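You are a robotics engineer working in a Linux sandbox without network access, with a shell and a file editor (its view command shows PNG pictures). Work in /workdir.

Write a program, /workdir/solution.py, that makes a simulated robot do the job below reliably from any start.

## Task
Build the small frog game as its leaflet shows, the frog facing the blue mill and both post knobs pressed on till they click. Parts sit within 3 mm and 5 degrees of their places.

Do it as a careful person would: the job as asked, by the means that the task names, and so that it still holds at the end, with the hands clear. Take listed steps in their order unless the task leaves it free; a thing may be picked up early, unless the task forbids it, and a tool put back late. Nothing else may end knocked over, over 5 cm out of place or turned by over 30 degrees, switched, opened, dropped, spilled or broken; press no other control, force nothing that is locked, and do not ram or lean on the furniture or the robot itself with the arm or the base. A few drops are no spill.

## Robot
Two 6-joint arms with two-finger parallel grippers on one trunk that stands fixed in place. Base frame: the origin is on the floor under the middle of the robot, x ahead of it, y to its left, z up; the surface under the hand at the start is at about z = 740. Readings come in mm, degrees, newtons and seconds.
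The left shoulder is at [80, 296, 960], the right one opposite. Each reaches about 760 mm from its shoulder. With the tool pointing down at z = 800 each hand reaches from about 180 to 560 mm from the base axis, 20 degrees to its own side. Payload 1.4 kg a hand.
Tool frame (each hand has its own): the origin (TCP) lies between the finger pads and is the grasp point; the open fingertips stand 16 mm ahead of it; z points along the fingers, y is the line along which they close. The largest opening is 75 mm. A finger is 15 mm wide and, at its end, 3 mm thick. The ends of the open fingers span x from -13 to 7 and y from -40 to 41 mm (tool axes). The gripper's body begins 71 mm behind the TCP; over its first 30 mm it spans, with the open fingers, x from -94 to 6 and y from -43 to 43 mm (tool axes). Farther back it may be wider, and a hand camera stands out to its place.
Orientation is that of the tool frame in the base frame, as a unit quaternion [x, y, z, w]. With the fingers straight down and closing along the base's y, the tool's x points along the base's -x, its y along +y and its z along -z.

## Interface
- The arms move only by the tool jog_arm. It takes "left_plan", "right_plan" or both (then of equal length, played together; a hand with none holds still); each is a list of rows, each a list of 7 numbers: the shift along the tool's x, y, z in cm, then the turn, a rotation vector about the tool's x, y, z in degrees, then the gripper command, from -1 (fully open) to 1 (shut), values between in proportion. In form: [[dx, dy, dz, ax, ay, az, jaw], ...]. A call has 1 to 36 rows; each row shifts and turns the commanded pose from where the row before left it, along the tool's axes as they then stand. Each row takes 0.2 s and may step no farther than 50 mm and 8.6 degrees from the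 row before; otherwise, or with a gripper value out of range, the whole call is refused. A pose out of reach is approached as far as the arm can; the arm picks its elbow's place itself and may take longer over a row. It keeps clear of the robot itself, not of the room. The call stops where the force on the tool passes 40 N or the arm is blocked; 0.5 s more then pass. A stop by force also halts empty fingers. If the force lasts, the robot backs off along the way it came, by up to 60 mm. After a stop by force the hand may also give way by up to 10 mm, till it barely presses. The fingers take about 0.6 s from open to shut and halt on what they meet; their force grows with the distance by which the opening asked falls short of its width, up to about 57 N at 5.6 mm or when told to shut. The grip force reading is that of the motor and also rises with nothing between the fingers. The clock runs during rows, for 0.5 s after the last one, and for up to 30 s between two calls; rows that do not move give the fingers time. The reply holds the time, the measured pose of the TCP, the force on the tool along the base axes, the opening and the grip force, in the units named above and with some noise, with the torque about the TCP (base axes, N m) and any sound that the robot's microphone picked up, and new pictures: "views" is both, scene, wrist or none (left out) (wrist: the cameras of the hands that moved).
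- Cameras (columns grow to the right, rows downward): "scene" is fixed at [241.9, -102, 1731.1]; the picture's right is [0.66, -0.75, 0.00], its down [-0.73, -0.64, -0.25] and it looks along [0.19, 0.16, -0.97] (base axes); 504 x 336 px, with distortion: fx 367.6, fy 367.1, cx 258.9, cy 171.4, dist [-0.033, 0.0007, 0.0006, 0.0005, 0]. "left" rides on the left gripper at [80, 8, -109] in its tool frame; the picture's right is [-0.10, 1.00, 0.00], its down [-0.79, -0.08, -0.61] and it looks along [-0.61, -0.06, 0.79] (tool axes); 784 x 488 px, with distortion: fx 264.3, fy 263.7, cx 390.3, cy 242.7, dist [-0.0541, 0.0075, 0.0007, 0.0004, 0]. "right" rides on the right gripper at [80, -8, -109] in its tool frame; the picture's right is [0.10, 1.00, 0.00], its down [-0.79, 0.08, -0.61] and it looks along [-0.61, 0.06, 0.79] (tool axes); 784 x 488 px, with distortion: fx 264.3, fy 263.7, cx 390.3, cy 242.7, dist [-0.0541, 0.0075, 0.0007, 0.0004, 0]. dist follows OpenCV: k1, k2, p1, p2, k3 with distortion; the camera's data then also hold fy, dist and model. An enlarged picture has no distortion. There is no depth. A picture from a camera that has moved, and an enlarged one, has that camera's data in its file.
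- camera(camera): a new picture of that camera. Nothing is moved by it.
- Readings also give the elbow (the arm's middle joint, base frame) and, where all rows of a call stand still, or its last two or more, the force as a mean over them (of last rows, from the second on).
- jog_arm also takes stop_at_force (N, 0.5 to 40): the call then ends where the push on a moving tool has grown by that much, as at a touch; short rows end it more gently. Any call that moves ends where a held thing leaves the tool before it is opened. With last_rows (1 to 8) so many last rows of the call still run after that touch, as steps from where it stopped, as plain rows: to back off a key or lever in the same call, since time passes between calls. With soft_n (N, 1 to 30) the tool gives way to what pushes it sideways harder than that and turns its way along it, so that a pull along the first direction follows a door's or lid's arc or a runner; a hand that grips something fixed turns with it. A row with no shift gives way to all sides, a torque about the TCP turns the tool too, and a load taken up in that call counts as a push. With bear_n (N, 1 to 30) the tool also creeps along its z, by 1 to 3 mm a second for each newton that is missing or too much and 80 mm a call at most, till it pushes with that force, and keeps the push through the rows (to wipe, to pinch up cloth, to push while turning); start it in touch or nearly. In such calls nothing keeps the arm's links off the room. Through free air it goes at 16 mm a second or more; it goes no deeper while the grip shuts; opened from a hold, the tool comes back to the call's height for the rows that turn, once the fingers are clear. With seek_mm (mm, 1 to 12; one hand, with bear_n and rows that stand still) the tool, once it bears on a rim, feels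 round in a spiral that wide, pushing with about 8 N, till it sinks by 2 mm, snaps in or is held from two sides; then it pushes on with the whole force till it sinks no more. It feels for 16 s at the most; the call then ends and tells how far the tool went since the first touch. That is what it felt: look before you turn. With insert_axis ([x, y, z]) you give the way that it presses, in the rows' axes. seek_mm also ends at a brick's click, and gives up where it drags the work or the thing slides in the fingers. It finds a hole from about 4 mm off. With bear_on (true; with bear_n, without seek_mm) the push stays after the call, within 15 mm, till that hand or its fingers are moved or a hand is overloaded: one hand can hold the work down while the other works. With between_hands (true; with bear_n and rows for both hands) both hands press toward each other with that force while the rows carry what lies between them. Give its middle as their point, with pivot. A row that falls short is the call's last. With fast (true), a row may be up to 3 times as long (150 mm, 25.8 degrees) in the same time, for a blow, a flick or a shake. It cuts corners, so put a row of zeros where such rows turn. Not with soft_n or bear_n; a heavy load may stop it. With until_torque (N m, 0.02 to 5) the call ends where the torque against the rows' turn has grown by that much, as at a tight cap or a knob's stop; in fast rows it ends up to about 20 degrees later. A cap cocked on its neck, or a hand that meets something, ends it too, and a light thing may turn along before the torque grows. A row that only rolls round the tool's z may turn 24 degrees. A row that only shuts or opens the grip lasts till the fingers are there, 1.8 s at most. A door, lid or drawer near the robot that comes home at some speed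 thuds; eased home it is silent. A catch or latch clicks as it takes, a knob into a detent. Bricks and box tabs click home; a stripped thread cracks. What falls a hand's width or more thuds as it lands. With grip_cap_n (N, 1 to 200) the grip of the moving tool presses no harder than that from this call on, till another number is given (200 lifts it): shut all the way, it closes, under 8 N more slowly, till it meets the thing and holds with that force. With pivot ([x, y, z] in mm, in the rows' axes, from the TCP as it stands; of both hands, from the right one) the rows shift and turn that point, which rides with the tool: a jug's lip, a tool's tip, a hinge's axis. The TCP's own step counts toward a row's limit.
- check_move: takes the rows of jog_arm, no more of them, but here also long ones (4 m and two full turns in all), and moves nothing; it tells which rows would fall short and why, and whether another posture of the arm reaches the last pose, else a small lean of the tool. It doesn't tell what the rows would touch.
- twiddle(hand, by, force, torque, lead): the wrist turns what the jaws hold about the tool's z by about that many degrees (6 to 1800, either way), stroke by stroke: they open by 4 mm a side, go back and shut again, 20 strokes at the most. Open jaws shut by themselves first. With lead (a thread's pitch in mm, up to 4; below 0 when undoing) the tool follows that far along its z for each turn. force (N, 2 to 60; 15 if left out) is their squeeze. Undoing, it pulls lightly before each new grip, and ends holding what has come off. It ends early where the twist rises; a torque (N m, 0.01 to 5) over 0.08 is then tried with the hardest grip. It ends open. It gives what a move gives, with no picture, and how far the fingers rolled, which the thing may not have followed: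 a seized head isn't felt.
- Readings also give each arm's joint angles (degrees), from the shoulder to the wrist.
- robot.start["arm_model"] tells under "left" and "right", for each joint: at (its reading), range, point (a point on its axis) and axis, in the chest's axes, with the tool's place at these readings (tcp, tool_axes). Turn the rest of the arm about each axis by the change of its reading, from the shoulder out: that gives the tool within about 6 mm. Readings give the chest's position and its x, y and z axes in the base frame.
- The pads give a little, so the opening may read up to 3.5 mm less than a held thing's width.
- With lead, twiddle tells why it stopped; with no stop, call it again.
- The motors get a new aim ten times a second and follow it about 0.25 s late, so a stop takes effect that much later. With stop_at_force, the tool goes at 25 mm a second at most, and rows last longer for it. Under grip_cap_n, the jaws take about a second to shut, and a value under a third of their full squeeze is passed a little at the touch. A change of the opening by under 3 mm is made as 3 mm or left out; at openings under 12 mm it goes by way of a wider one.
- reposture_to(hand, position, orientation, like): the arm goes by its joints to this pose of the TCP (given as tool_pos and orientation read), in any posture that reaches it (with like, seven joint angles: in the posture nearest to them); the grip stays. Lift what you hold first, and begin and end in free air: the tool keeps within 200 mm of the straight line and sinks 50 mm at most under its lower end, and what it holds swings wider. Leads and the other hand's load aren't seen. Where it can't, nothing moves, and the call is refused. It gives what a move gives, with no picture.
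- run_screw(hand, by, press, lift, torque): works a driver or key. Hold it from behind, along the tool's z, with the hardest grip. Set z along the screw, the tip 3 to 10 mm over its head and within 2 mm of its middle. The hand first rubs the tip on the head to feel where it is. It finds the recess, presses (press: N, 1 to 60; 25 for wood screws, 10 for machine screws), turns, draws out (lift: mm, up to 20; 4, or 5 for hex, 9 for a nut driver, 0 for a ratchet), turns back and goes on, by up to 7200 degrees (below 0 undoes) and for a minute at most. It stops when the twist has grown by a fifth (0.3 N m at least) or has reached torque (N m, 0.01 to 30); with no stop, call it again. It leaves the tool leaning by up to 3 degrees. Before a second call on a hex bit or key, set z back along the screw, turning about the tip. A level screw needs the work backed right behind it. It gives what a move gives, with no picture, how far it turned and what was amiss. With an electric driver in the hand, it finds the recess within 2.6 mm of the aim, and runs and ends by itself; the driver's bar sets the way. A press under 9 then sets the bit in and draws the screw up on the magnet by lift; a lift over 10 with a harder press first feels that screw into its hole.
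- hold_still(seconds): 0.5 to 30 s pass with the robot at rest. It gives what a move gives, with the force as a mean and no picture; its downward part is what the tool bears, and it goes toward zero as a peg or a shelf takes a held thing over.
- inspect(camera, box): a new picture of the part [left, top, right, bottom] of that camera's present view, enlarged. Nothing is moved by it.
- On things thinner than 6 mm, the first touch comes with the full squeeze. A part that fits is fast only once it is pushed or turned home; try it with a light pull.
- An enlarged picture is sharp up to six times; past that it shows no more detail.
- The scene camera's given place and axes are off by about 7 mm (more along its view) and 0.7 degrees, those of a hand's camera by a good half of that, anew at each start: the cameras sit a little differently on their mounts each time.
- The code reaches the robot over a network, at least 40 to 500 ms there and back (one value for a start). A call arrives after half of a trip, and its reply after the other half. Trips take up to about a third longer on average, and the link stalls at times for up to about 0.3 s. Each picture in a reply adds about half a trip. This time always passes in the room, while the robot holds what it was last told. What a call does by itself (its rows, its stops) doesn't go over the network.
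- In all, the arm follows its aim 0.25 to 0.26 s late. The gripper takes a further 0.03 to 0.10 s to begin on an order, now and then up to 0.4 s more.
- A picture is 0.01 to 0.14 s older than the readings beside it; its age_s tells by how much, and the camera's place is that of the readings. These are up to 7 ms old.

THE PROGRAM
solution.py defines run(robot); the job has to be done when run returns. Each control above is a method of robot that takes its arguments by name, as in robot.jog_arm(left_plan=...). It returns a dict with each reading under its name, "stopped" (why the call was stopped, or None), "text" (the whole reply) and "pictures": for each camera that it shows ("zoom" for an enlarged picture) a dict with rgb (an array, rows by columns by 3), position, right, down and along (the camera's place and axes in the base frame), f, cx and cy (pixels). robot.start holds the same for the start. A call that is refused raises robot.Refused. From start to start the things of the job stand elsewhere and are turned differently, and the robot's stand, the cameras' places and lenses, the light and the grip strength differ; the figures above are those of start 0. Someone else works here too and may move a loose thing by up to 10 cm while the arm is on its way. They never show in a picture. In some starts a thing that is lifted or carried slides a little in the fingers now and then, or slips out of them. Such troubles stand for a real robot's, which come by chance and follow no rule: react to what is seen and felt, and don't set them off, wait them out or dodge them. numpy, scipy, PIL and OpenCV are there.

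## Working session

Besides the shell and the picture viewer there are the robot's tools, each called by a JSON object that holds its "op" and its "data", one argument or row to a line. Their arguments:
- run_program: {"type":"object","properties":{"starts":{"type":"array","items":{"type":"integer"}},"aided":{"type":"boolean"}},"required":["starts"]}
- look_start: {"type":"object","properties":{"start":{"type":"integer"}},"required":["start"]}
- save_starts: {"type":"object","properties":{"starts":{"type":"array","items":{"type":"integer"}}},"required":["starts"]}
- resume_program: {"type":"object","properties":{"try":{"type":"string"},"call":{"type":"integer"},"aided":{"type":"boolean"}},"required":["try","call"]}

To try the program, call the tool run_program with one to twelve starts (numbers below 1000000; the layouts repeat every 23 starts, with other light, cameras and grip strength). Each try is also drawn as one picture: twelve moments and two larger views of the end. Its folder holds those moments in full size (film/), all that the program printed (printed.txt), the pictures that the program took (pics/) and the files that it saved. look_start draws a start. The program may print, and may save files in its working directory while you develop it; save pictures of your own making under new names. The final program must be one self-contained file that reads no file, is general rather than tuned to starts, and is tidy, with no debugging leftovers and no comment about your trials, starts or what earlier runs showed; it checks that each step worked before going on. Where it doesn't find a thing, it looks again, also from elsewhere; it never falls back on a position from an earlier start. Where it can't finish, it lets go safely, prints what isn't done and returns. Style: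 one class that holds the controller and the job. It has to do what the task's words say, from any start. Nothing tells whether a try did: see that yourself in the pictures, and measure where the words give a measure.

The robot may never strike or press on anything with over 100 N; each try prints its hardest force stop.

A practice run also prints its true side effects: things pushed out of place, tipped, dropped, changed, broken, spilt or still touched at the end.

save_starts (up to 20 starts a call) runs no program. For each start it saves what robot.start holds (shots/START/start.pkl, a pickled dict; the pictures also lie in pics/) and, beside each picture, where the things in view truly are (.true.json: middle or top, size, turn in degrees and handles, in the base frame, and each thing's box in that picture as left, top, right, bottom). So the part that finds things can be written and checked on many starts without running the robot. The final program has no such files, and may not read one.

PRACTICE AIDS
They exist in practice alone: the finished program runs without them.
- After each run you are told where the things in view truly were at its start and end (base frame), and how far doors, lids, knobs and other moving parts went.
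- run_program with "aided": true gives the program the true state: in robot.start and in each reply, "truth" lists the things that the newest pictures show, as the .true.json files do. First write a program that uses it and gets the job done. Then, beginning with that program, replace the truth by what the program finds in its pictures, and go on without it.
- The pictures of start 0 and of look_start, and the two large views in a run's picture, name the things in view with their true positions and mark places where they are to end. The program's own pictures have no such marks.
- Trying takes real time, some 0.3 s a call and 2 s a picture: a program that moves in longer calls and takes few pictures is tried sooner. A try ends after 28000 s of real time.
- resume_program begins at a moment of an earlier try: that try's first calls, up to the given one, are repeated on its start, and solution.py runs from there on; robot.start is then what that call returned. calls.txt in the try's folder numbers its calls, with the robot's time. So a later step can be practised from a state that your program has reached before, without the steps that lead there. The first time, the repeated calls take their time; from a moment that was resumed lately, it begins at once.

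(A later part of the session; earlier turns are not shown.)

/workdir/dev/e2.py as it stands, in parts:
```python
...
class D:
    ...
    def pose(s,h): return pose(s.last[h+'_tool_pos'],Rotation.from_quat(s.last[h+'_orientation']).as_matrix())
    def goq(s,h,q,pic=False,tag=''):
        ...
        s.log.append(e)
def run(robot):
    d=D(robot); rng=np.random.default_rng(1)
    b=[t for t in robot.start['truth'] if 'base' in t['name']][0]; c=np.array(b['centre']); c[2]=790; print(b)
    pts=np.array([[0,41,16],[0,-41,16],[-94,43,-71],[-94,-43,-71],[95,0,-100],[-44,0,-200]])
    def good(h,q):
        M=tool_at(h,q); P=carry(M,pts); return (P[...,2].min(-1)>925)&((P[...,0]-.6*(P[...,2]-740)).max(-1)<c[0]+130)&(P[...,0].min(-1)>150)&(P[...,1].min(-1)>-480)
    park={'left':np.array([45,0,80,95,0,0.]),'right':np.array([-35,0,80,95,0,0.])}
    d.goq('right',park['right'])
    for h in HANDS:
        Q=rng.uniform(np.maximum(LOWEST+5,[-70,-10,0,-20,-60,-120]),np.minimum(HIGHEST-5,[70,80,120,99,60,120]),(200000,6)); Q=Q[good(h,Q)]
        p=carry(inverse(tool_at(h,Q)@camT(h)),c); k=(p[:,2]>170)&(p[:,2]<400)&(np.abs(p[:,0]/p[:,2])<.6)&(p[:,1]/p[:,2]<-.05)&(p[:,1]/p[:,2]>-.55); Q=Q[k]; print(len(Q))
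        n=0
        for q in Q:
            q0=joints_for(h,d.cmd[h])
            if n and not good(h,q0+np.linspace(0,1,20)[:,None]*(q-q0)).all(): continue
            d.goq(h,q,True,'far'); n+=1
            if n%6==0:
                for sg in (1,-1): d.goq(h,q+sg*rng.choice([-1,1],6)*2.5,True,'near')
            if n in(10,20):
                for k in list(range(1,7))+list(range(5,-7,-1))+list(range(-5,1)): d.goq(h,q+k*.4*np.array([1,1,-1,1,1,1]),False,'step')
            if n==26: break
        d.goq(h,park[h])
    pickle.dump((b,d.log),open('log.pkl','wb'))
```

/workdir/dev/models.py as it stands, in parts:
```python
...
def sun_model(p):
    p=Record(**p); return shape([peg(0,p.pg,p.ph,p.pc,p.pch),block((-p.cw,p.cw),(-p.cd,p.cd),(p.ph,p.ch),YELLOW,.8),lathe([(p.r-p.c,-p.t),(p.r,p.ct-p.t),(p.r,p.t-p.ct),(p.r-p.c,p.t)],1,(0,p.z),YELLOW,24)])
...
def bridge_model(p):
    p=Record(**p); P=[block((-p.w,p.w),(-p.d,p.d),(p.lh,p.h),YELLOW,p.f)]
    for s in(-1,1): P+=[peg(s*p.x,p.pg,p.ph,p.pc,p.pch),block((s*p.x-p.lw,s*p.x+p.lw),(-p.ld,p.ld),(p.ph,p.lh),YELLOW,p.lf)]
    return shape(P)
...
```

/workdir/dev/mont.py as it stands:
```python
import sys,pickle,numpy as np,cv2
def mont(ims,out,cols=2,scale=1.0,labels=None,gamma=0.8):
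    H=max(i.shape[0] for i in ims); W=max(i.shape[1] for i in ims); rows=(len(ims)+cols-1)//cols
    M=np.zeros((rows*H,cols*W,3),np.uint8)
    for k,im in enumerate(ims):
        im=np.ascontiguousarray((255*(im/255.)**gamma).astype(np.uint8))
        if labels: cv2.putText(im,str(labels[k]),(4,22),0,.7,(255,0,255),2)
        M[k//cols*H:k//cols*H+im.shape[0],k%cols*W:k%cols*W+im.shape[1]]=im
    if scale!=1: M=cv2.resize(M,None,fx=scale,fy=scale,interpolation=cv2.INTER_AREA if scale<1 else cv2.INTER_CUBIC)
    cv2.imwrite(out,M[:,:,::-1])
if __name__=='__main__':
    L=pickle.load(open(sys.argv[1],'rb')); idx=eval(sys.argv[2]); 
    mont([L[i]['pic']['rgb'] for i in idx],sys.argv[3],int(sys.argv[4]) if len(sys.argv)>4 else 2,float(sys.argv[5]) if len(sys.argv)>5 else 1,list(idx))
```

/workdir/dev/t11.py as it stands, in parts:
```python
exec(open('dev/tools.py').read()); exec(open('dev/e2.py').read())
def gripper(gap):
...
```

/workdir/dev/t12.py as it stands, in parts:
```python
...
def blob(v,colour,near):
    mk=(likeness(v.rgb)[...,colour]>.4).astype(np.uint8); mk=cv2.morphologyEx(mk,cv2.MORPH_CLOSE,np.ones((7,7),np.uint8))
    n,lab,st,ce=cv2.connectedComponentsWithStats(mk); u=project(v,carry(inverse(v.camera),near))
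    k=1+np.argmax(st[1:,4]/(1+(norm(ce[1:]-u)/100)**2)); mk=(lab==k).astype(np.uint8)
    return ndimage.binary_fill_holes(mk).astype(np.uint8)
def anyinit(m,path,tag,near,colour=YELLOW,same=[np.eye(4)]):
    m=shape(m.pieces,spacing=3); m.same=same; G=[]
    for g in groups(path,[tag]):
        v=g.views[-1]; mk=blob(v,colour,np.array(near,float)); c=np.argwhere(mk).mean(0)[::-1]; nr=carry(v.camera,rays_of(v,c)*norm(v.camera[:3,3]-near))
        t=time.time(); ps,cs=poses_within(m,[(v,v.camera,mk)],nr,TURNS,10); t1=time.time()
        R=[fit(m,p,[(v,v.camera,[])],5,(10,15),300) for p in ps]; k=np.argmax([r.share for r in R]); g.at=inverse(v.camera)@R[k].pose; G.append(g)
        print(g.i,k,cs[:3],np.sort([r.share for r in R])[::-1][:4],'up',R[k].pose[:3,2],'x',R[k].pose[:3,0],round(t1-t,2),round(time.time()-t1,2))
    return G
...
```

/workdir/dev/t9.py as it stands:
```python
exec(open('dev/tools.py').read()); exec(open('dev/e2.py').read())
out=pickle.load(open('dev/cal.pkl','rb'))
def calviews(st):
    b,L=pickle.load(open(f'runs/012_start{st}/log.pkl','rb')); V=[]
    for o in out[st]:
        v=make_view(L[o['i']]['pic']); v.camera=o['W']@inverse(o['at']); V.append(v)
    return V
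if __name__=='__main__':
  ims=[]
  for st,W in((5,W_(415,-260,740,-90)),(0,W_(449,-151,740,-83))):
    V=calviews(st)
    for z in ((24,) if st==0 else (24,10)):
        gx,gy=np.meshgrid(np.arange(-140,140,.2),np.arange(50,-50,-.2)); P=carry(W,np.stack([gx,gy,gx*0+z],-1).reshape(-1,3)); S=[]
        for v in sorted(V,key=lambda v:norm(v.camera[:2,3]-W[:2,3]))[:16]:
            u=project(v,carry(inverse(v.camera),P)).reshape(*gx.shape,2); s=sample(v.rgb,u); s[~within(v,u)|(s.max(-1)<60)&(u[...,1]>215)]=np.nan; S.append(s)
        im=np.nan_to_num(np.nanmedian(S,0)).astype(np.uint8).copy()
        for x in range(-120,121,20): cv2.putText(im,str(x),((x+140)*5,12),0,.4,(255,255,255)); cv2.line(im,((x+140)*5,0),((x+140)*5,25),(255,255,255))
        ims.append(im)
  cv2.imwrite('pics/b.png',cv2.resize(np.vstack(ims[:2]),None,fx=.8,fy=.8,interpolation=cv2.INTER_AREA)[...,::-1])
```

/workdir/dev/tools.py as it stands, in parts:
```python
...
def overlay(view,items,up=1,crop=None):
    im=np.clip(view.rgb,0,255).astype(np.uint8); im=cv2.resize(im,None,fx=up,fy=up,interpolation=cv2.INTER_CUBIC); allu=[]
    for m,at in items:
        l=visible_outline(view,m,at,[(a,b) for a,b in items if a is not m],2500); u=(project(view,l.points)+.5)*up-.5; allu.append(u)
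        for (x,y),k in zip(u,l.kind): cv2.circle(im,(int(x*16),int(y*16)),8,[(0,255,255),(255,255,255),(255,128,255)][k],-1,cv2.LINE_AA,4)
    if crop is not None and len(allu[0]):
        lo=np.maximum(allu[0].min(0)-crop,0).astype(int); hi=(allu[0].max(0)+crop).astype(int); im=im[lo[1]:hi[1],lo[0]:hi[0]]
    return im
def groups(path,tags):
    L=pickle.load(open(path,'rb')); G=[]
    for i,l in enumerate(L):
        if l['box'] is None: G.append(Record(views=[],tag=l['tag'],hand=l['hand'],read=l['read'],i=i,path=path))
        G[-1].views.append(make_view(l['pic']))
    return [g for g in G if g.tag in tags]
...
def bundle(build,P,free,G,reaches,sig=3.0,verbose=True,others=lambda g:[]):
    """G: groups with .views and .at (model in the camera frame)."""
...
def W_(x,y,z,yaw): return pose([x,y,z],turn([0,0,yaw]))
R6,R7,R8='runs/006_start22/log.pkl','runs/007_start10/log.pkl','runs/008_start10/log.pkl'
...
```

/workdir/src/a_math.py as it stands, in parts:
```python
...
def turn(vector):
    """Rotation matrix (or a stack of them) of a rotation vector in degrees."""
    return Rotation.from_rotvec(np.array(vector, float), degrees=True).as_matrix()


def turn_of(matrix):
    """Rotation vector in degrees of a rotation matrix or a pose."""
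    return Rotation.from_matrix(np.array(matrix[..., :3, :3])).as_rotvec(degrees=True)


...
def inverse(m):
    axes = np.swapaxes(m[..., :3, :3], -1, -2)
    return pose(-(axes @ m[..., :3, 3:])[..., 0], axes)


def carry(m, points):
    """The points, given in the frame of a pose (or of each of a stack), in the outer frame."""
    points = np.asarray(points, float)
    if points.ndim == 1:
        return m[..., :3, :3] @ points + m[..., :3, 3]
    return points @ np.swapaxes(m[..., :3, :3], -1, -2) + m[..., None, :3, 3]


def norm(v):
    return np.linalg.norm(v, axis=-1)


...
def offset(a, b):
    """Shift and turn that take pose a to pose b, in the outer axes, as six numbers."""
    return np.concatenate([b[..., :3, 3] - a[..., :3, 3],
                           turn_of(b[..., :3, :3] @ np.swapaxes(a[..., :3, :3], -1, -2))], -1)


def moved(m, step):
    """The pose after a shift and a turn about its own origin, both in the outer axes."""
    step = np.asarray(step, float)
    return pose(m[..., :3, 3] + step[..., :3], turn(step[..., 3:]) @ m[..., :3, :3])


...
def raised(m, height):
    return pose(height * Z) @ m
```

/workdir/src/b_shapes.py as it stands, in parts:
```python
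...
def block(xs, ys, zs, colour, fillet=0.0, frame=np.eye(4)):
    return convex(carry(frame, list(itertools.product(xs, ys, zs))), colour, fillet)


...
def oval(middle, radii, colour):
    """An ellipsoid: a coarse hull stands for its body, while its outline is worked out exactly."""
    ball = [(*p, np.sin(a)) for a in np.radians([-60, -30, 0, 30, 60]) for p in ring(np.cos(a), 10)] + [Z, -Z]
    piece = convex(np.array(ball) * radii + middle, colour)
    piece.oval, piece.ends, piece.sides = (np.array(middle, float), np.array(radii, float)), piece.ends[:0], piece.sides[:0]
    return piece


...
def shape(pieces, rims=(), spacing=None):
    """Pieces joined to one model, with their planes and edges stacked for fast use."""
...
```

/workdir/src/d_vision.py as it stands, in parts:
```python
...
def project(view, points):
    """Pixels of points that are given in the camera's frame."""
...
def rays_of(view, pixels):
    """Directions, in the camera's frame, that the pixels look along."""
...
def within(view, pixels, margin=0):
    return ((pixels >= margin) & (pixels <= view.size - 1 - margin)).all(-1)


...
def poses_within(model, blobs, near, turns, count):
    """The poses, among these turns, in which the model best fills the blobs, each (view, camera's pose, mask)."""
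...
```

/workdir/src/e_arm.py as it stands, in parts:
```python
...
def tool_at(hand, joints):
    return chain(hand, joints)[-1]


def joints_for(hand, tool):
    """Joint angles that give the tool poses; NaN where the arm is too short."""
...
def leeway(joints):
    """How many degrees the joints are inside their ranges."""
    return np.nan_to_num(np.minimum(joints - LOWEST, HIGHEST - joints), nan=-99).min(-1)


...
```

View /workdir/pics/b.png

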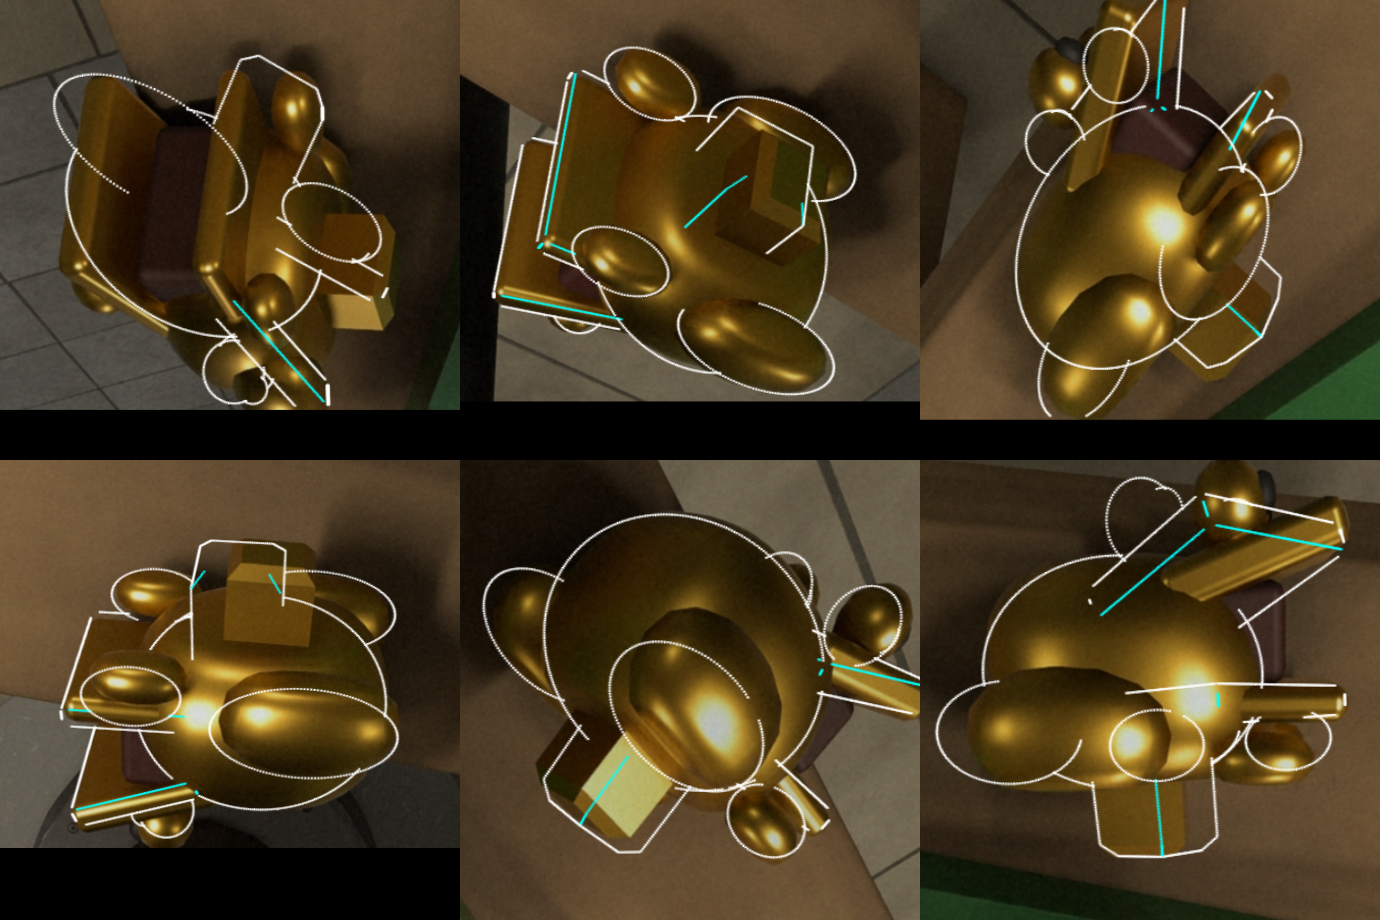

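```bash
cd /workdir; export OMP_NUM_THREADS=1; cat > dev/t13.py <<'E'
exec(open('dev/t12.py').read().split("if __name__")[0])
def frog_model(p):
    p=Record(**p); P=[peg(0,p.pg,16,p.c,p.ch),oval((0,p.by,p.bz),(p.bx_,p.by_,p.bz_),YELLOW),
      block((-p.lw,p.lw),(0,p.ll),(-p.lt,p.lt),YELLOW,p.jf,pose((0,p.ly,p.lz),turn([-p.la,0,0]))),
      block((-p.uw,p.uw),(0,p.ul),(-p.ut,p.ut),YELLOW,p.jf,pose((0,p.uy,p.uz),turn([-p.ua,0,0]))),block((-p.mw,p.mw),(p.my,-12),(p.lz+2,p.mz),PLAIN,1.5)]
    for s in(-1,1): P+=[oval((s*p.hx,p.hy,p.hz),(p.hx_,p.hy_,p.hz_),YELLOW),oval((s*p.fx,p.fy,p.fz),(p.fx_,p.fy_,p.fz_),YELLOW),oval((s*p.ex,p.ey,p.ez),[p.er]*3,YELLOW),oval((s*p.px,p.py,p.pz),[p.pr]*3,PLAIN)]
    return shape(P)
def show(m,G,n=6):
    ims=[]
    for g in G[:n]:
        v=g.views[-1]; c=project(v,carry(g.at,m.middle)); r=m.radius*1.05*v.focal[0]/norm(carry(g.at,m.middle)); im=overlay(v,[(m,g.at)]); k=200/r
        ims.append(cv2.warpAffine(im,np.array([[k,0,200-k*c[0]],[0,k,200-k*c[1]]]),(400,400)))
    ims=(ims+[ims[0]*0]*6)[:6]; cv2.imwrite('pics/b.png',np.vstack([np.hstack(ims[:3]),np.hstack(ims[3:])])[...,::-1])
def refit(m,G,jit=2,n=12):
    rng=np.random.default_rng(0)
    for g in G:
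        S=[(g.views[-1],np.eye(4),[])]; r=max((fit(m,moved(g.at@pose(m.middle),rng.normal(size=6)*jit*(k>0)*[.5,.5,2,2,2,2])@pose(-m.middle),S,3,(10,15),400) for k in range(n)),key=lambda r:r.share); g.at=r.pose; g.share=r.share
    print(np.array([g.share for g in G]))
if __name__=='__main__':
    P=dict(c=2,ch=3,pg=7,ph=12,by=0,bz=26,bx_=20,by_=22,bz_=15,hx=18.6,hy=7,hz=19,hx_=7,hy_=15,hz_=8,fx=15,fy=-19,fz=15,fx_=5,fy_=7.5,fz_=4,
     lw=15.5,ly=-32,lz=22,lt=2.2,la=0,ll=22,uw=15.5,uy=-31,uz=43,ut=2.2,ua=20,ul=25,ex=10,ey=-16,ez=43,er=5,px=10,py=-20,pz=45,pr=2.4,mw=13,my=-23,jf=1.5,mz=37)
    m=frog_model(P); G=anyinit(m,'runs/009_start12/log.pkl','frog',(263,1,763))
    W=G[1].views[0].camera@G[1].at
    for g in G:
        v=g.views[-1]; mk=blob(v,YELLOW,np.array([263,1,763.])); c=np.argwhere(mk).mean(0)[::-1]; nr=carry(v.camera,rays_of(v,c)*norm(v.camera[:3,3]-[263,1,763]))
        mm=shape(m.pieces,spacing=3); mm.same=[np.eye(4)]
        g.at=inverse(v.camera)@poses_within(mm,[(v,v.camera,mk)],nr,turn(np.random.default_rng(0).normal(size=(1500,3))*4)@W[:3,:3],1)[0][0]; g.views=g.views[-1:]
    tags={l['tag'] for l in pickle.load(open(R8,'rb'))}|{l['tag'] for l in pickle.load(open(R6,'rb'))}; print(tags)
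    for path,W in((R6,W_(444,-407,740,-41)),(R8,W_(280,-380,740,0))):
      for g in groups(path,[t for t in tags if 'frog' in t]):
        v=g.views[-1]; n0=W[:3,3]+[0,0,24]
        if v.dist is not None: continue
        mk=blob(v,YELLOW,n0); c=np.argwhere(mk).mean(0)[::-1]; nr=carry(v.camera,rays_of(v,c)*norm(v.camera[:3,3]-n0))
        ps,cs=poses_within(mm,[(v,v.camera,mk)],nr,turn(np.random.default_rng(0).normal(size=(1500,3))*3)@W[:3,:3],1); g.at=inverse(v.camera)@ps[0]; g.views=g.views[-1:]
        if cs[0]<1: G.append(g)
    free=[k for k in P if k not in('ph','pg','jf','ll','mz')]
    for it in range(3):
        refit(frog_model(P),G); P=bundle(frog_model,P,free,G,(2.5,1.5,1.))
    m=frog_model(P); refit(m,G); print(m.high-m.low,m.middle); pickle.dump((P,G),open('dev/frog1.pkl','wb')); show(m,[G[i] for i in(1,2,3,5,7,9)])
E
time python3 dev/t13.py
```

```text
0 0 [0.87 1.1  1.23] [0.33 0.19 0.17 0.16] up [-0.93 -0.11 -0.34] x [ 0.35 -0.04 -0.94] 0.06 0.18
2 0 [0.3  0.38 0.44] [0.29 0.23 0.19 0.18] up [-0.94 -0.12 -0.33] x [ 0.33 -0.   -0.94] 0.05 0.21
4 0 [0.66 1.01 1.11] [0.22 0.21 0.18 0.16] up [-0.92 -0.12 -0.38] x [ 0.34  0.27 -0.9 ] 0.06 0.22
6 0 [0.35 0.53 0.56] [0.32 0.21 0.19 0.18] up [-0.92 -0.12 -0.38] x [ 0.39  0.01 -0.92] 0.05 0.19
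8 1 [1.22 1.26 1.37] [0.24 0.17 0.17 0.16] up [-0.91 -0.17 -0.39] x [ 0.39  0.02 -0.92] 0.05 0.21
10 0 [0.75 0.92 0.96] [0.23 0.19 0.19 0.19] up [-0.9  -0.19 -0.39] x [ 0.43 -0.36 -0.83] 0.05 0.21
{'base', 'frog', 'mill', 'rail', 'leaf', 'bridge', 'sun', 'det'}
[0.38 0.33 0.29 0.37 0.27 0.29 0.28 0.37 0.27]
rms 0.112 w 0.28 c=1.85 ch=2.14 by=0.23 bz=26.33 bx_=21.52 by_=22.06 bz_=15.59 hx=18.85 hy=7.85 hz=19.34 hx_=6.46 hy_=14.73 hz_=8.62 fx=15.83 fy=-19.74 fz=14.93 fx_=4.89 fy_=7.81 fz_=3.92 lw=15.80 ly=-32.62 lz=21.98 lt=2.00 la=-0.97 uw=15.67 uy=-31.97 uz=44.29 ut=2.55 ua=18.05 ul=25.57 ex=10.21 ey=-16.52 ez=44.57 er=5.31 px=10.43 py=-20.63 pz=46.25 pr=2.55 mw=12.99 my=-23.60
[0.29 0.46 0.35 0.51 0.38 0.38 0.3  0.4  0.33]
rms 0.104 w 0.31 c=1.82 ch=2.10 by=0.74 bz=25.87 bx_=22.27 by_=21.36 bz_=15.65 hx=18.75 hy=7.74 hz=19.31 hx_=6.59 hy_=14.65 hz_=8.56 fx=15.76 fy=-19.87 fz=14.70 fx_=5.02 fy_=7.77 fz_=3.73 lw=15.45 ly=-32.69 lz=21.68 lt=2.17 la=-0.94 uw=15.67 uy=-32.14 uz=43.94 ut=2.72 ua=18.12 ul=25.64 ex=9.98 ey=-16.60 ez=45.53 er=5.27 px=10.46 py=-20.52 pz=46.46 pr=2.59 mw=12.56 my=-23.80
[0.52 0.47 0.36 0.55 0.4  0.42 0.38 0.41 0.39]
rms 0.097 w 0.34 c=1.79 ch=2.14 by=1.37 bz=25.27 bx_=22.96 by_=20.57 bz_=16.25 hx=18.63 hy=7.71 hz=19.23 hx_=6.67 hy_=14.64 hz_=8.65 fx=15.76 fy=-19.83 fz=14.73 fx_=4.99 fy_=7.77 fz_=3.77 lw=15.37 ly=-32.59 lz=21.72 lt=2.26 la=-0.83 uw=15.69 uy=-32.05 uz=43.94 ut=2.73 ua=18.13 ul=25.68 ex=9.89 ey=-16.50 ez=45.77 er=5.29 px=10.35 py=-20.16 pz=46.97 pr=2.73 mw=12.56 my=-23.70
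[0.51 0.47 0.41 0.56 0.41 0.44 0.44 0.46 0.39]
[50.61 54.53 51.06] [ 0.   -5.64 25.53]Traceback (most recent call last):
  File "/workdir/dev/t13.py", line 39, in <module>
    m=frog_model(P); refit(m,G); print(m.high-m.low,m.middle); pickle.dump((P,G),open('dev/frog1.pkl','wb')); show(m,[G[i] for i in(1,2,3,5,7,9)])
                                                                                                                      ~^^^
IndexError: list index out of range

real	0m34.791s
user	0m33.778s
sys	0m0.495s
```

```bash
cd /workdir; export OMP_NUM_THREADS=1; cat > dev/t14.py <<'E'
exec(open('dev/t13.py').read().split("if __name__")[0])
P,G=pickle.load(open('dev/frog1.pkl','rb')); free=[k for k in P if k not in('ph','pg','jf','ll','mz')]
for it in range(4): P=bundle(frog_model,P,free,G,(1.5,1.,.7),verbose=it==3); 
m=frog_model(P); refit(m,G,1); print(m.high-m.low); pickle.dump((P,G),open('dev/frog2.pkl','wb')); show(m,[G[i] for i in(1,2,4,5,6,8)])
E
python3 dev/t14.py
```

```text
Traceback (most recent call last):
  File "/workdir/dev/t14.py", line 1, in <module>
    exec(open('dev/t13.py').read().split("if __name__")[0])
    ~~~~^^^^^^^^^^^^^^^^^^^^^^^^^^^^^^^^^^^^^^^^^^^^^^^^^^^
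  File "<string>", line 1
    exec(open('dev/t12.py').read().split("
                                         ^
SyntaxError: unterminated string literal (detected at line 1)
```

```bash
cd /workdir; export OMP_NUM_THREADS=1; cat >> dev/tools.py <<'E'
def head(path): return open(path).read().split("\nif __name__")[0]
E
sed -i '1s/.*/exec(open("dev\/t13.py").read().split("\\nif __name__")[0])/' dev/t14.py; python3 dev/t14.py
```

```text
rms 0.076 w 0.29 c=1.85 ch=2.14 by=1.79 bz=24.87 bx_=22.99 by_=20.12 bz_=16.69 hx=18.64 hy=7.70 hz=19.16 hx_=6.62 hy_=14.61 hz_=8.83 fx=15.75 fy=-19.83 fz=14.71 fx_=5.00 fy_=7.76 fz_=3.80 lw=15.40 ly=-32.59 lz=21.69 lt=2.26 la=-1.02 uw=15.67 uy=-32.05 uz=43.90 ut=2.75 ua=18.17 ul=25.69 ex=9.87 ey=-16.50 ez=45.74 er=5.28 px=10.35 py=-20.16 pz=46.94 pr=2.74 mw=12.57 my=-23.70
[0.52 0.54 0.43 0.54 0.41 0.44 0.46 0.45 0.39]
[50.51 54.51 51.03]
```

View /workdir/pics/b.png

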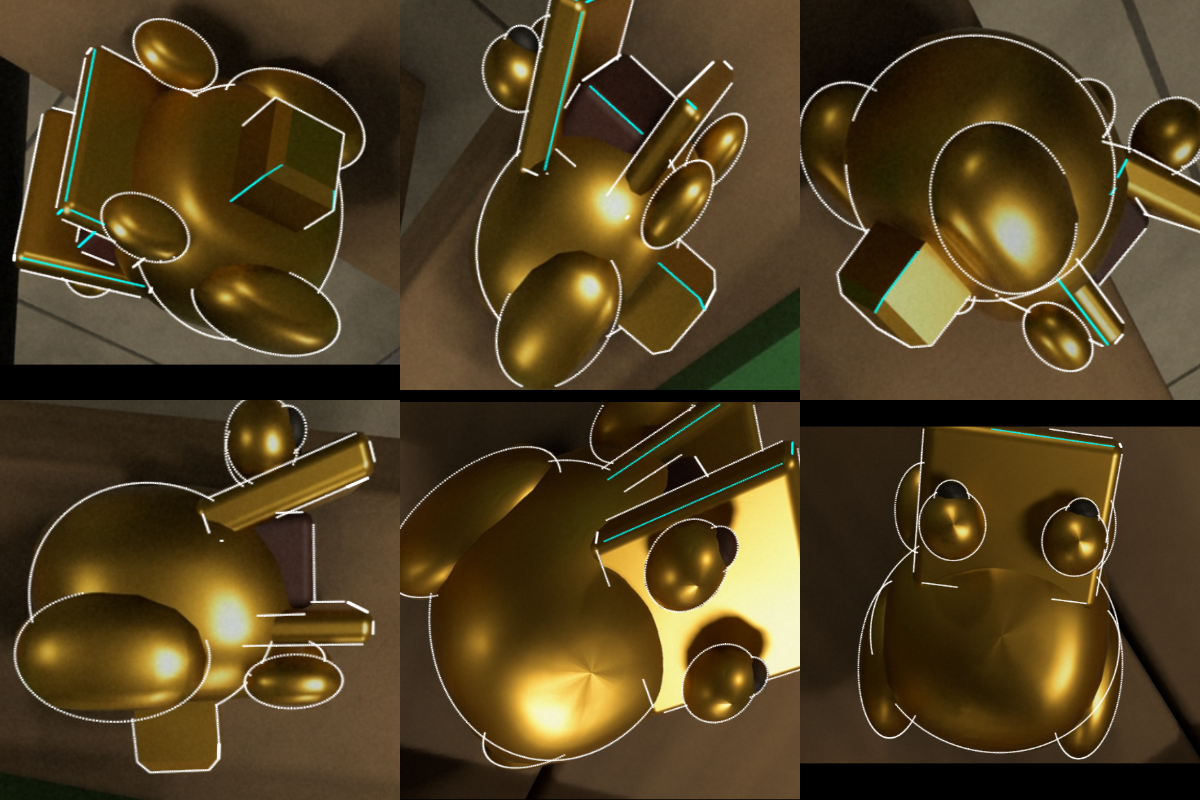

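```bash
cd /workdir; export OMP_NUM_THREADS=1; cat > dev/t14.py <<'E'
exec(open("dev/t13.py").read().split("\nif __name__")[0])
P,G=pickle.load(open('dev/frog2.pkl','rb'))
for k in P:
    if k not in('la','ua'): P[k]*=1.022
for g in G: g.at[:3,3]*=1.022
P.update(by=0,bz=26,bx_=21,by_=23,bz_=16); free=[k for k in P if k not in('ph','hx','jf','ll','mz')]
for it in range(2): P=bundle(frog_model,P,free,G,(.9,.7,.7),verbose=it==1,sig=1)
m=frog_model(P); refit(m,G,1); print(m.high-m.low)
def upinit(m,path,tag,W,colour=YELLOW):
    G=[]; mm=shape(m.pieces,spacing=3); mm.same=[np.eye(4)]
    for g in groups(path,[tag]):
        v=g.views[-1]; n0=carry(W,m.middle)
        if v.dist is not None: continue
        try: mk=blob(v,colour,n0)
        except ValueError: continue
        c=np.argwhere(mk).mean(0)[::-1]; nr=carry(v.camera,rays_of(v,c)*norm(v.camera[:3,3]-n0))
        ps,cs=poses_within(mm,[(v,v.camera,mk)],nr,turn(np.random.default_rng(0).normal(size=(1500,3))*3)@W[:3,:3],1); g.at=inverse(v.camera)@ps[0]; g.views=g.views[-1:]
        if cs[0]<1: G.append(g)
    return G
m=sun_model(S0); G=anyinit(m,'runs/009_start11/log.pkl','sun',(588,-135,760))+upinit(m,R8,'sun',W_(390,-406,740,-134))+upinit(m,R6,'sun',W_(558,-405,740,65))
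P=S0
for it in range(2): refit(sun_model(P),G,1); P=bundle(sun_model,P,[k for k in P if k!='r'],G,(1.5,1,.7))
m=bridge_model(B0); G=upinit(m,R8,'bridge',W_(266,-296,740,-74))+upinit(m,R6,'bridge',W_(581,-228,740,76))
P=B0
for it in range(2): refit(bridge_model(P),G,1); P=bundle(bridge_model,P,[k for k in P if k!='w'],G,(1.5,1,.7))
exec(head('dev/t9.py'))
for st,W in((5,W_(437,136,740,-1)),(0,W_(447,263,740,7))):
    G=[Record(views=[v],at=inverse(v.camera)@W) for v in calviews(st)]; G=[g for g in G if within(g.views[0],project(g.views[0],g.at[:3,3]),30) and project(g.views[0],g.at[:3,3])[1]<220 and norm(g.at[:3,3])<400]; print(len(G))
    P=bundle(boards_model,D0,[k for k in D0 if k not in('L',)],G[:14],(4,2.5,2))
E
python3 dev/t14.py
```

```text
rms 0.074 w 0.29 c=1.94 ch=2.05 pg=7.05 by=0.35 bz=25.24 bx_=21.12 by_=22.24 bz_=16.34 hy=7.96 hz=19.30 hx_=6.60 hy_=14.84 hz_=9.06 fx=16.04 fy=-20.08 fz=15.14 fx_=5.09 fy_=7.89 fz_=3.88 lw=15.70 ly=-33.00 lz=22.33 lt=2.28 la=-0.66 uw=15.93 uy=-32.27 uz=44.89 ut=2.82 ua=18.67 ul=26.15 ex=10.04 ey=-16.44 ez=46.63 er=5.37 px=10.54 py=-20.16 pz=47.88 pr=2.79 mw=12.82 my=-23.86
[0.54 0.55 0.46 0.57 0.4  0.44 0.47 0.44 0.4 ]
[51.3  55.25 52.  ]
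0 9 [2.56 2.74 2.75] [0.14 0.12 0.11 0.11] up [ 0.85 -0.27 -0.45] x [ 0.14 -0.71  0.69] 0.05 0.16
2 7 [0.93 0.98 1.05] [0.23 0.22 0.21 0.2 ] up [ 0.91 -0.22 -0.35] x [0.25 0.97 0.03] 0.05 0.13
4 2 [0.18 0.25 0.25] [0.57 0.56 0.43 0.39] up [ 0.09 -0.99 -0.1 ] x [-0.94 -0.11  0.31] 0.04 0.13
6 9 [0.68 0.81 0.81] [0.21 0.19 0.18 0.17] up [-0.35  0.05  0.94] x [-0.09 -1.    0.02] 0.05 0.16
[0.14 0.27 0.57 0.18 0.73 0.85 0.71 0.88]
rms 0.072 w 0.35 pc=1.86 pch=2.03 pg=5.02 ph=11.34 cw=9.01 cd=6.03 ch=15.37 t=5.10 z=32.75 c=1.24 ct=1.20
[0.14 0.36 0.58 0.21 0.8  0.87 0.76 0.81]
rms 0.071 w 0.35 pc=1.87 pch=2.05 pg=5.02 ph=11.39 cw=9.02 cd=6.04 ch=15.55 t=5.14 z=32.87 c=1.30 ct=1.23
[0.51 0.61]
rms 0.049 w 0.49 pc=1.50? pch=2.26? pg=4.14 ph=11.83? x=17.41 lw=6.04 ld=6.00 lh=32.21? d=5.65 h=40.97? f=1.24 lf=0.52
[0.77 0.6 ]
rms 0.05 w 0.49 pc=1.50? pch=2.14 pg=4.13 ph=11.67 x=17.39 lw=6.07 ld=6.01 lh=32.04? d=5.67 h=40.79? f=1.29 lf=0.61
7
rms 0.221 w 0.25 t=4.06 H=66.80? h=27.30? xb=43.03? BL=87.14? BH=86.15? gap=38.14 z=6.83? hl=74.27 hw=53.35 hh=10.00? bx=45.52 bl=7.42 bt=6.30 bh=22.85? bg=5.30
0Traceback (most recent call last):
  File "/workdir/dev/t14.py", line 29, in <module>
    P=bundle(boards_model,D0,[k for k in D0 if k not in('L',)],G[:14],(4,2.5,2))
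  File "<string>", line 47, in bundle
    return _nx.concatenate(arrs, 0, dtype=dtype, casting=casting)
           ~~~~~~~~~~~~~~~^^^^^^^^^^^^^^^^^^^^^^^^^^^^^^^^^^^^^^^
ValueError: need at least one array to concatenate
```

```bash
cd /workdir; export OMP_NUM_THREADS=1; python3 - <<'E'
s=open('dev/e2.py').read().split('def run(robot)')[0]
s+='''
    def path(s,h,qs,**k):
        rows=[]
        for q in qs:
            G=tool_at(h,q); d=inverse(s.cmd[h])@G; rows.append([*map(float,d[:3,3]/10),*map(float,turn_of(d)),-1]); s.cmd[h]=G
        s.last=s.r.jog_arm(**{h+'_plan':rows},**k); q=joints_for(h,s.pose(h)); s.log.append(dict(qs=np.array(qs),q=q,h=h)); return q
def run(robot):
    d=D(robot); rng=np.random.default_rng(1); np.set_printoptions(precision=1,suppress=True,linewidth=200)
    h='left'; d.goq('right',np.array([-15,0,90,90,0,0.]))
    P=d.pose(h); t=d.last['clock']; d.last=robot.reposture_to(hand=h,position=list(map(float,P[:3,3])),orientation=list(map(float,d.last[h+'_orientation'])),like=list(map(float,d.last[h+'_joint angles'])))
    print('repost',d.last['clock']-t,offset(P,d.pose(h)),d.last['text'][:150]); d.cmd[h]=P
    print(robot.check_move(left_plan=[[0,0,5,0,0,0,-1],[-60,0,0,0,0,0,-1]])['text'])
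    DOWN=np.diag([-1.,1,-1]); D0=np.array([.17,.6,.4,.3,.4,.35])
    for p,yaw,pit in (((450,60,945),-30,25),((520,120,945),-70,40),((330,200,940),20,5),((540,180,945),-10,38)):
        G=pose(p,turn([0,0,yaw])@turn([0,-pit,0])@DOWN); q=joints_for(h,G); up=joints_for(h,raised(G,10)); print('pose',q,'dq',q-up)
        if leeway(up)<1: continue
        e=lambda r:offset(G,tool_at(h,r))[:3]
        for mode in 'ABC':
            d.goq(h,joints_for(h,raised(G,25))+rng.normal(size=6)); r=joints_for(h,d.pose(h)); c=joints_for(h,d.cmd[h]); o=[]
            sg=np.where(q-up>0,1,-1); lag=D0*sg
            for it in range(5):
                if mode=='A':
                    mv=np.abs(q-r)>.1; c=np.where(mv,q+D0*np.sign(q-r),c); r=d.path(h,[c])
                if mode=='B':
                    back=up-q-sg*1.2; r=d.path(h,[q+lag+back*k for k in(1,1,.6,.3,.1,0)]); lag=lag+(q-r)*.8
                if mode=='C':
                    if it==0: lag=0*q
                    r=d.path(h,[q+lag+D0*sg*k for k in(-3,2.6,-2.2,1.9,-1.6,1.3,-1,.7,-.4,0)]); lag=lag+(q-r)*.8
                o.append(e(r))
            print(mode,*o)
            if mode=='B':
                o=[]
                for k in range(1,6): r=d.path(h,[joints_for(h,raised(G,-3*k+j))+lag for j in(1.5,0)]); o.append(e(r)+[0,0,3*k])
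                print('  down',*o)
                o=[]
                for k in(4,8,14):
                    d.path(h,[q+lag+back*k for k in(1,1,.6,.3,.1,0)]); r=d.path(h,[joints_for(h,raised(G,-j))+lag for j in np.arange(2,k+1,2)]); o.append(e(r)+[0,0,k])
                print('  once',*o)
    pickle.dump(d.log,open('log.pkl','wb'))
'''
open('dev/e3.py','w').write(s)
E
cat src/a_math.py src/e_arm.py dev/e3.py > solution.py
```

```text
(no output)
```

{"op": "run_program", "data": {
  "starts": [5]
}}

```text
start 5: the program ran to its end; ended at 226 s after 119 calls; force stops 0; side effects: none; picture: runs/013_start5/film.png
truly, at the start (base frame, mm): small frog game base middle [467.0, -92.0, 818.0], turned -96.0 degrees; brass frog middle [451.0, -329.0, 764.0], turned -26.0 degrees; blue mill middle [542.0, -355.0, 753.0], turned 99.0 degrees; yellow bridge middle [294.0, -351.0, 760.0], turned 12.0 degrees; sloping side board middle [437.0, 98.0, 785.0], turned -1.0 degrees; yellow bridge middle [353.0, -337.0, 760.0], turned 123.0 degrees; sloping side board middle [437.0, 136.0, 785.0], turned -1.0 degrees; lettered back board middle [438.0, 174.0, 794.0], turned -1.0 degrees; top rail middle [298.0, -87.0, 746.0], turned -95.0 degrees; yellow sun middle [274.0, -268.0, 766.0], turned -114.0 degrees; post knob middle [569.0, 282.0, 753.0], turned -131.0 degrees; post knob middle [316.0, 94.0, 753.0], turned 101.0 degrees; brass follower middle [340.0, 500.0, 745.0], turned -90.0 degrees; piston wing nut middle [430.0, 470.0, 751.0], turned -90.0 degrees; peg holder middle [415.0, -260.0, 752.0], turned -90.0 degrees; piston spacer middle [340.0, 600.0, 752.0], turned -90.0 degrees
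truly, at the end (base frame, mm): small frog game base middle [467.0, -92.0, 818.0], turned -96.0 degrees; brass frog middle [451.0, -329.0, 764.0], turned -26.0 degrees; blue mill middle [542.0, -355.0, 753.0], turned 99.0 degrees; yellow bridge middle [294.0, -351.0, 760.0], turned 12.0 degrees; sloping side board middle [437.0, 98.0, 785.0], turned -1.0 degrees; yellow bridge middle [353.0, -337.0, 760.0], turned 123.0 degrees; sloping side board middle [437.0, 136.0, 785.0], turned -1.0 degrees; lettered back board middle [438.0, 174.0, 794.0], turned -1.0 degrees; top rail middle [298.0, -87.0, 746.0], turned -95.0 degrees; yellow sun middle [274.0, -268.0, 766.0], turned -114.0 degrees; post knob middle [569.0, 282.0, 753.0], turned -131.0 degrees; post knob middle [316.0, 94.0, 753.0], turned 101.0 degrees; board holder middle [437.0, 136.0, 754.0], turned -1.0 degrees; peg holder middle [415.0, -260.0, 752.0], turned -90.0 degrees; scrap tray middle [550.0, 470.0, 753.0], turned -90.0 degrees; frog game leaflet middle [785.0, -51.0, 873.0], turned -76.0 degrees
repost 1.1999999999999997 [0. 0. 0. 0. 0. 0.] clock: 3.4
left_tool_pos: [303.1, 389.9, 980.9]
left_orientation: [-0.001, 1.0, 0.005, -0.005]
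left_ft_force: [0.0, 0.1, -0.2]
left_moment: [-0.03, 0.
left hand would fall short: row 2 (row 2: joint 4 at its end (1 is at the shoulder); short by 419.0 mm and 0.0 degrees; no clear posture reaches the last pose from here)
pose [-31.7  28.1  64.6  62.4  -0.7  -1.6] dq [ 0.   0.1  2.2 -2.2  0.   0. ]
A [-1.6  0.5 -2.9] [-0.5  0.7 -2.4] [-0.7  0.5 -1.4] [-1.4 -0.7 -1.5] [-0.6  1.6 -0.2]
B [ 0.3  0.8 -1.4] [ 0.5  0.2 -0.5] [-1.  -0.6 -0. ] [-0.1  0.6 -0.9] [ 0.6 -0.2  2.1]
  down [-0.5 -1.  -1.1] [-0.4 -1.2 -1.2] [-0.4 -1.  -1.4] [-0.4 -0.8 -0.2] [ 0.6 -1.4  0.7]
  once [-0.2 -0.4 -2.1] [-0.3 -1.1 -0.1] [-0.8 -0.5 -2. ]
C [-1.5 -0.  -2.1] [ 1.9  0.1 -0.6] [-0.4  0.3  0.4] [-0.4 -0.6 -0.5] [0.2 0.2 1.5]
pose [-14.3  33.4  59.5  61.8  32.1  48.3] dq [ 0.   0.1  2.1 -2.2  0.   0. ]
A [-0.8 -0.2 -1.9] [-0.6 -0.  -0.8] [ 0.3  0.7 -0.7] [ 0.3 -1.1 -0.3] [-2.1  0.1 -2.5]
B [ 0.  -0.  -0.1] [-0.6  0.3 -2.5] [ 0.5 -0.  -1.2] [ 0.   0.2 -0.9] [ 0.1 -0.5  3.4]
  down [-0.8  0.1 -0.1] [-0.5  0.1  0.6] [-1.1 -0.1 -0.6] [-0.7  0.3  0.1] [-0.6 -0.3  1.5]
  once [-0.3  0.3 -1.4] [-0.5  1.5 -1.1] [-0.3  0.3  1.5]
C [-0.8 -0.  -0.5] [-0.2  0.3  1.3] [-0.1  0.4 -1.3] [ 0.3  0.2 -1.1] [ 0.7 -0.1 -1. ]
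pose [-16.8   7.9  90.8  77.3  -3.  -36.7] dq [ 0.   0.3  2.  -2.3  0.   0. ]
A [-0.6 -1.  -0.8] [-1.  -0.2 -1.2] [ 1.7  0.  -0. ] [-0.2 -0.1  1.1] [-1.5 -0.2  0. ]
B [-0.2  0.4 -1.4] [ 0.5 -0.9  0.2] [-0.8 -0.2  0.6] [ 0.2  0.3 -0.6] [0.3 0.3 0.8]
  down [-0.  0. -1.] [-0.2  0.2 -0.4] [-0.2  0.2 -0.5] [ 0.1  0.1 -1.3] [ 0.1  0.5 -1.2]
  once [-1.  -0.1 -1.3] [-0.4 -0.6 -0.9] [-0.2 -0.5 -0.8]
C [-0.5  0.1 -1.2] [-0.5 -1.1 -0.5] [-0.4 -0.  -0.6] [-0.1  0.1  1. ] [ 0.3  0.4 -0.5]
pose [-14.7  25.2  73.4  43.6  -2.9  -3.7] dq [ 0.   0.3  1.9 -2.2  0.   0. ]
A [-0.2  0.3 -1.2] [-0.5 -0.3 -2. ] [-0.8  0.2 -1.4] [-0.1  0.2 -0.9] [-0.1  0.1 -0.9]
B [-0.4  0.1 -2.5] [-0.4  0.3 -2.3] [ 0.4 -0.6  2.1] [-1.5  0.2 -2.2] [ 1.  -0.4  0.3]
  down [ 0.3 -0.3  1.9] [0.2 0.  2.2] [0.2 0.  2.6] [ 0.4 -0.3  3.2] [ 0.8 -0.4  3.4]
  once [ 0.5 -0.6  1.6] [ 1.1 -0.2  2.8] [ 1.1 -0.6  2.8]
C [-0.6 -0.9 -2.4] [ 0.8  0.1 -1.8] [ 0.2 -0.1  1.1] [-0.3  0.1 -2.1] [ 0.8 -0.7  1.2]
```

```bash
cd /workdir; ls runs | tail -1
```

```text
013_start5
```

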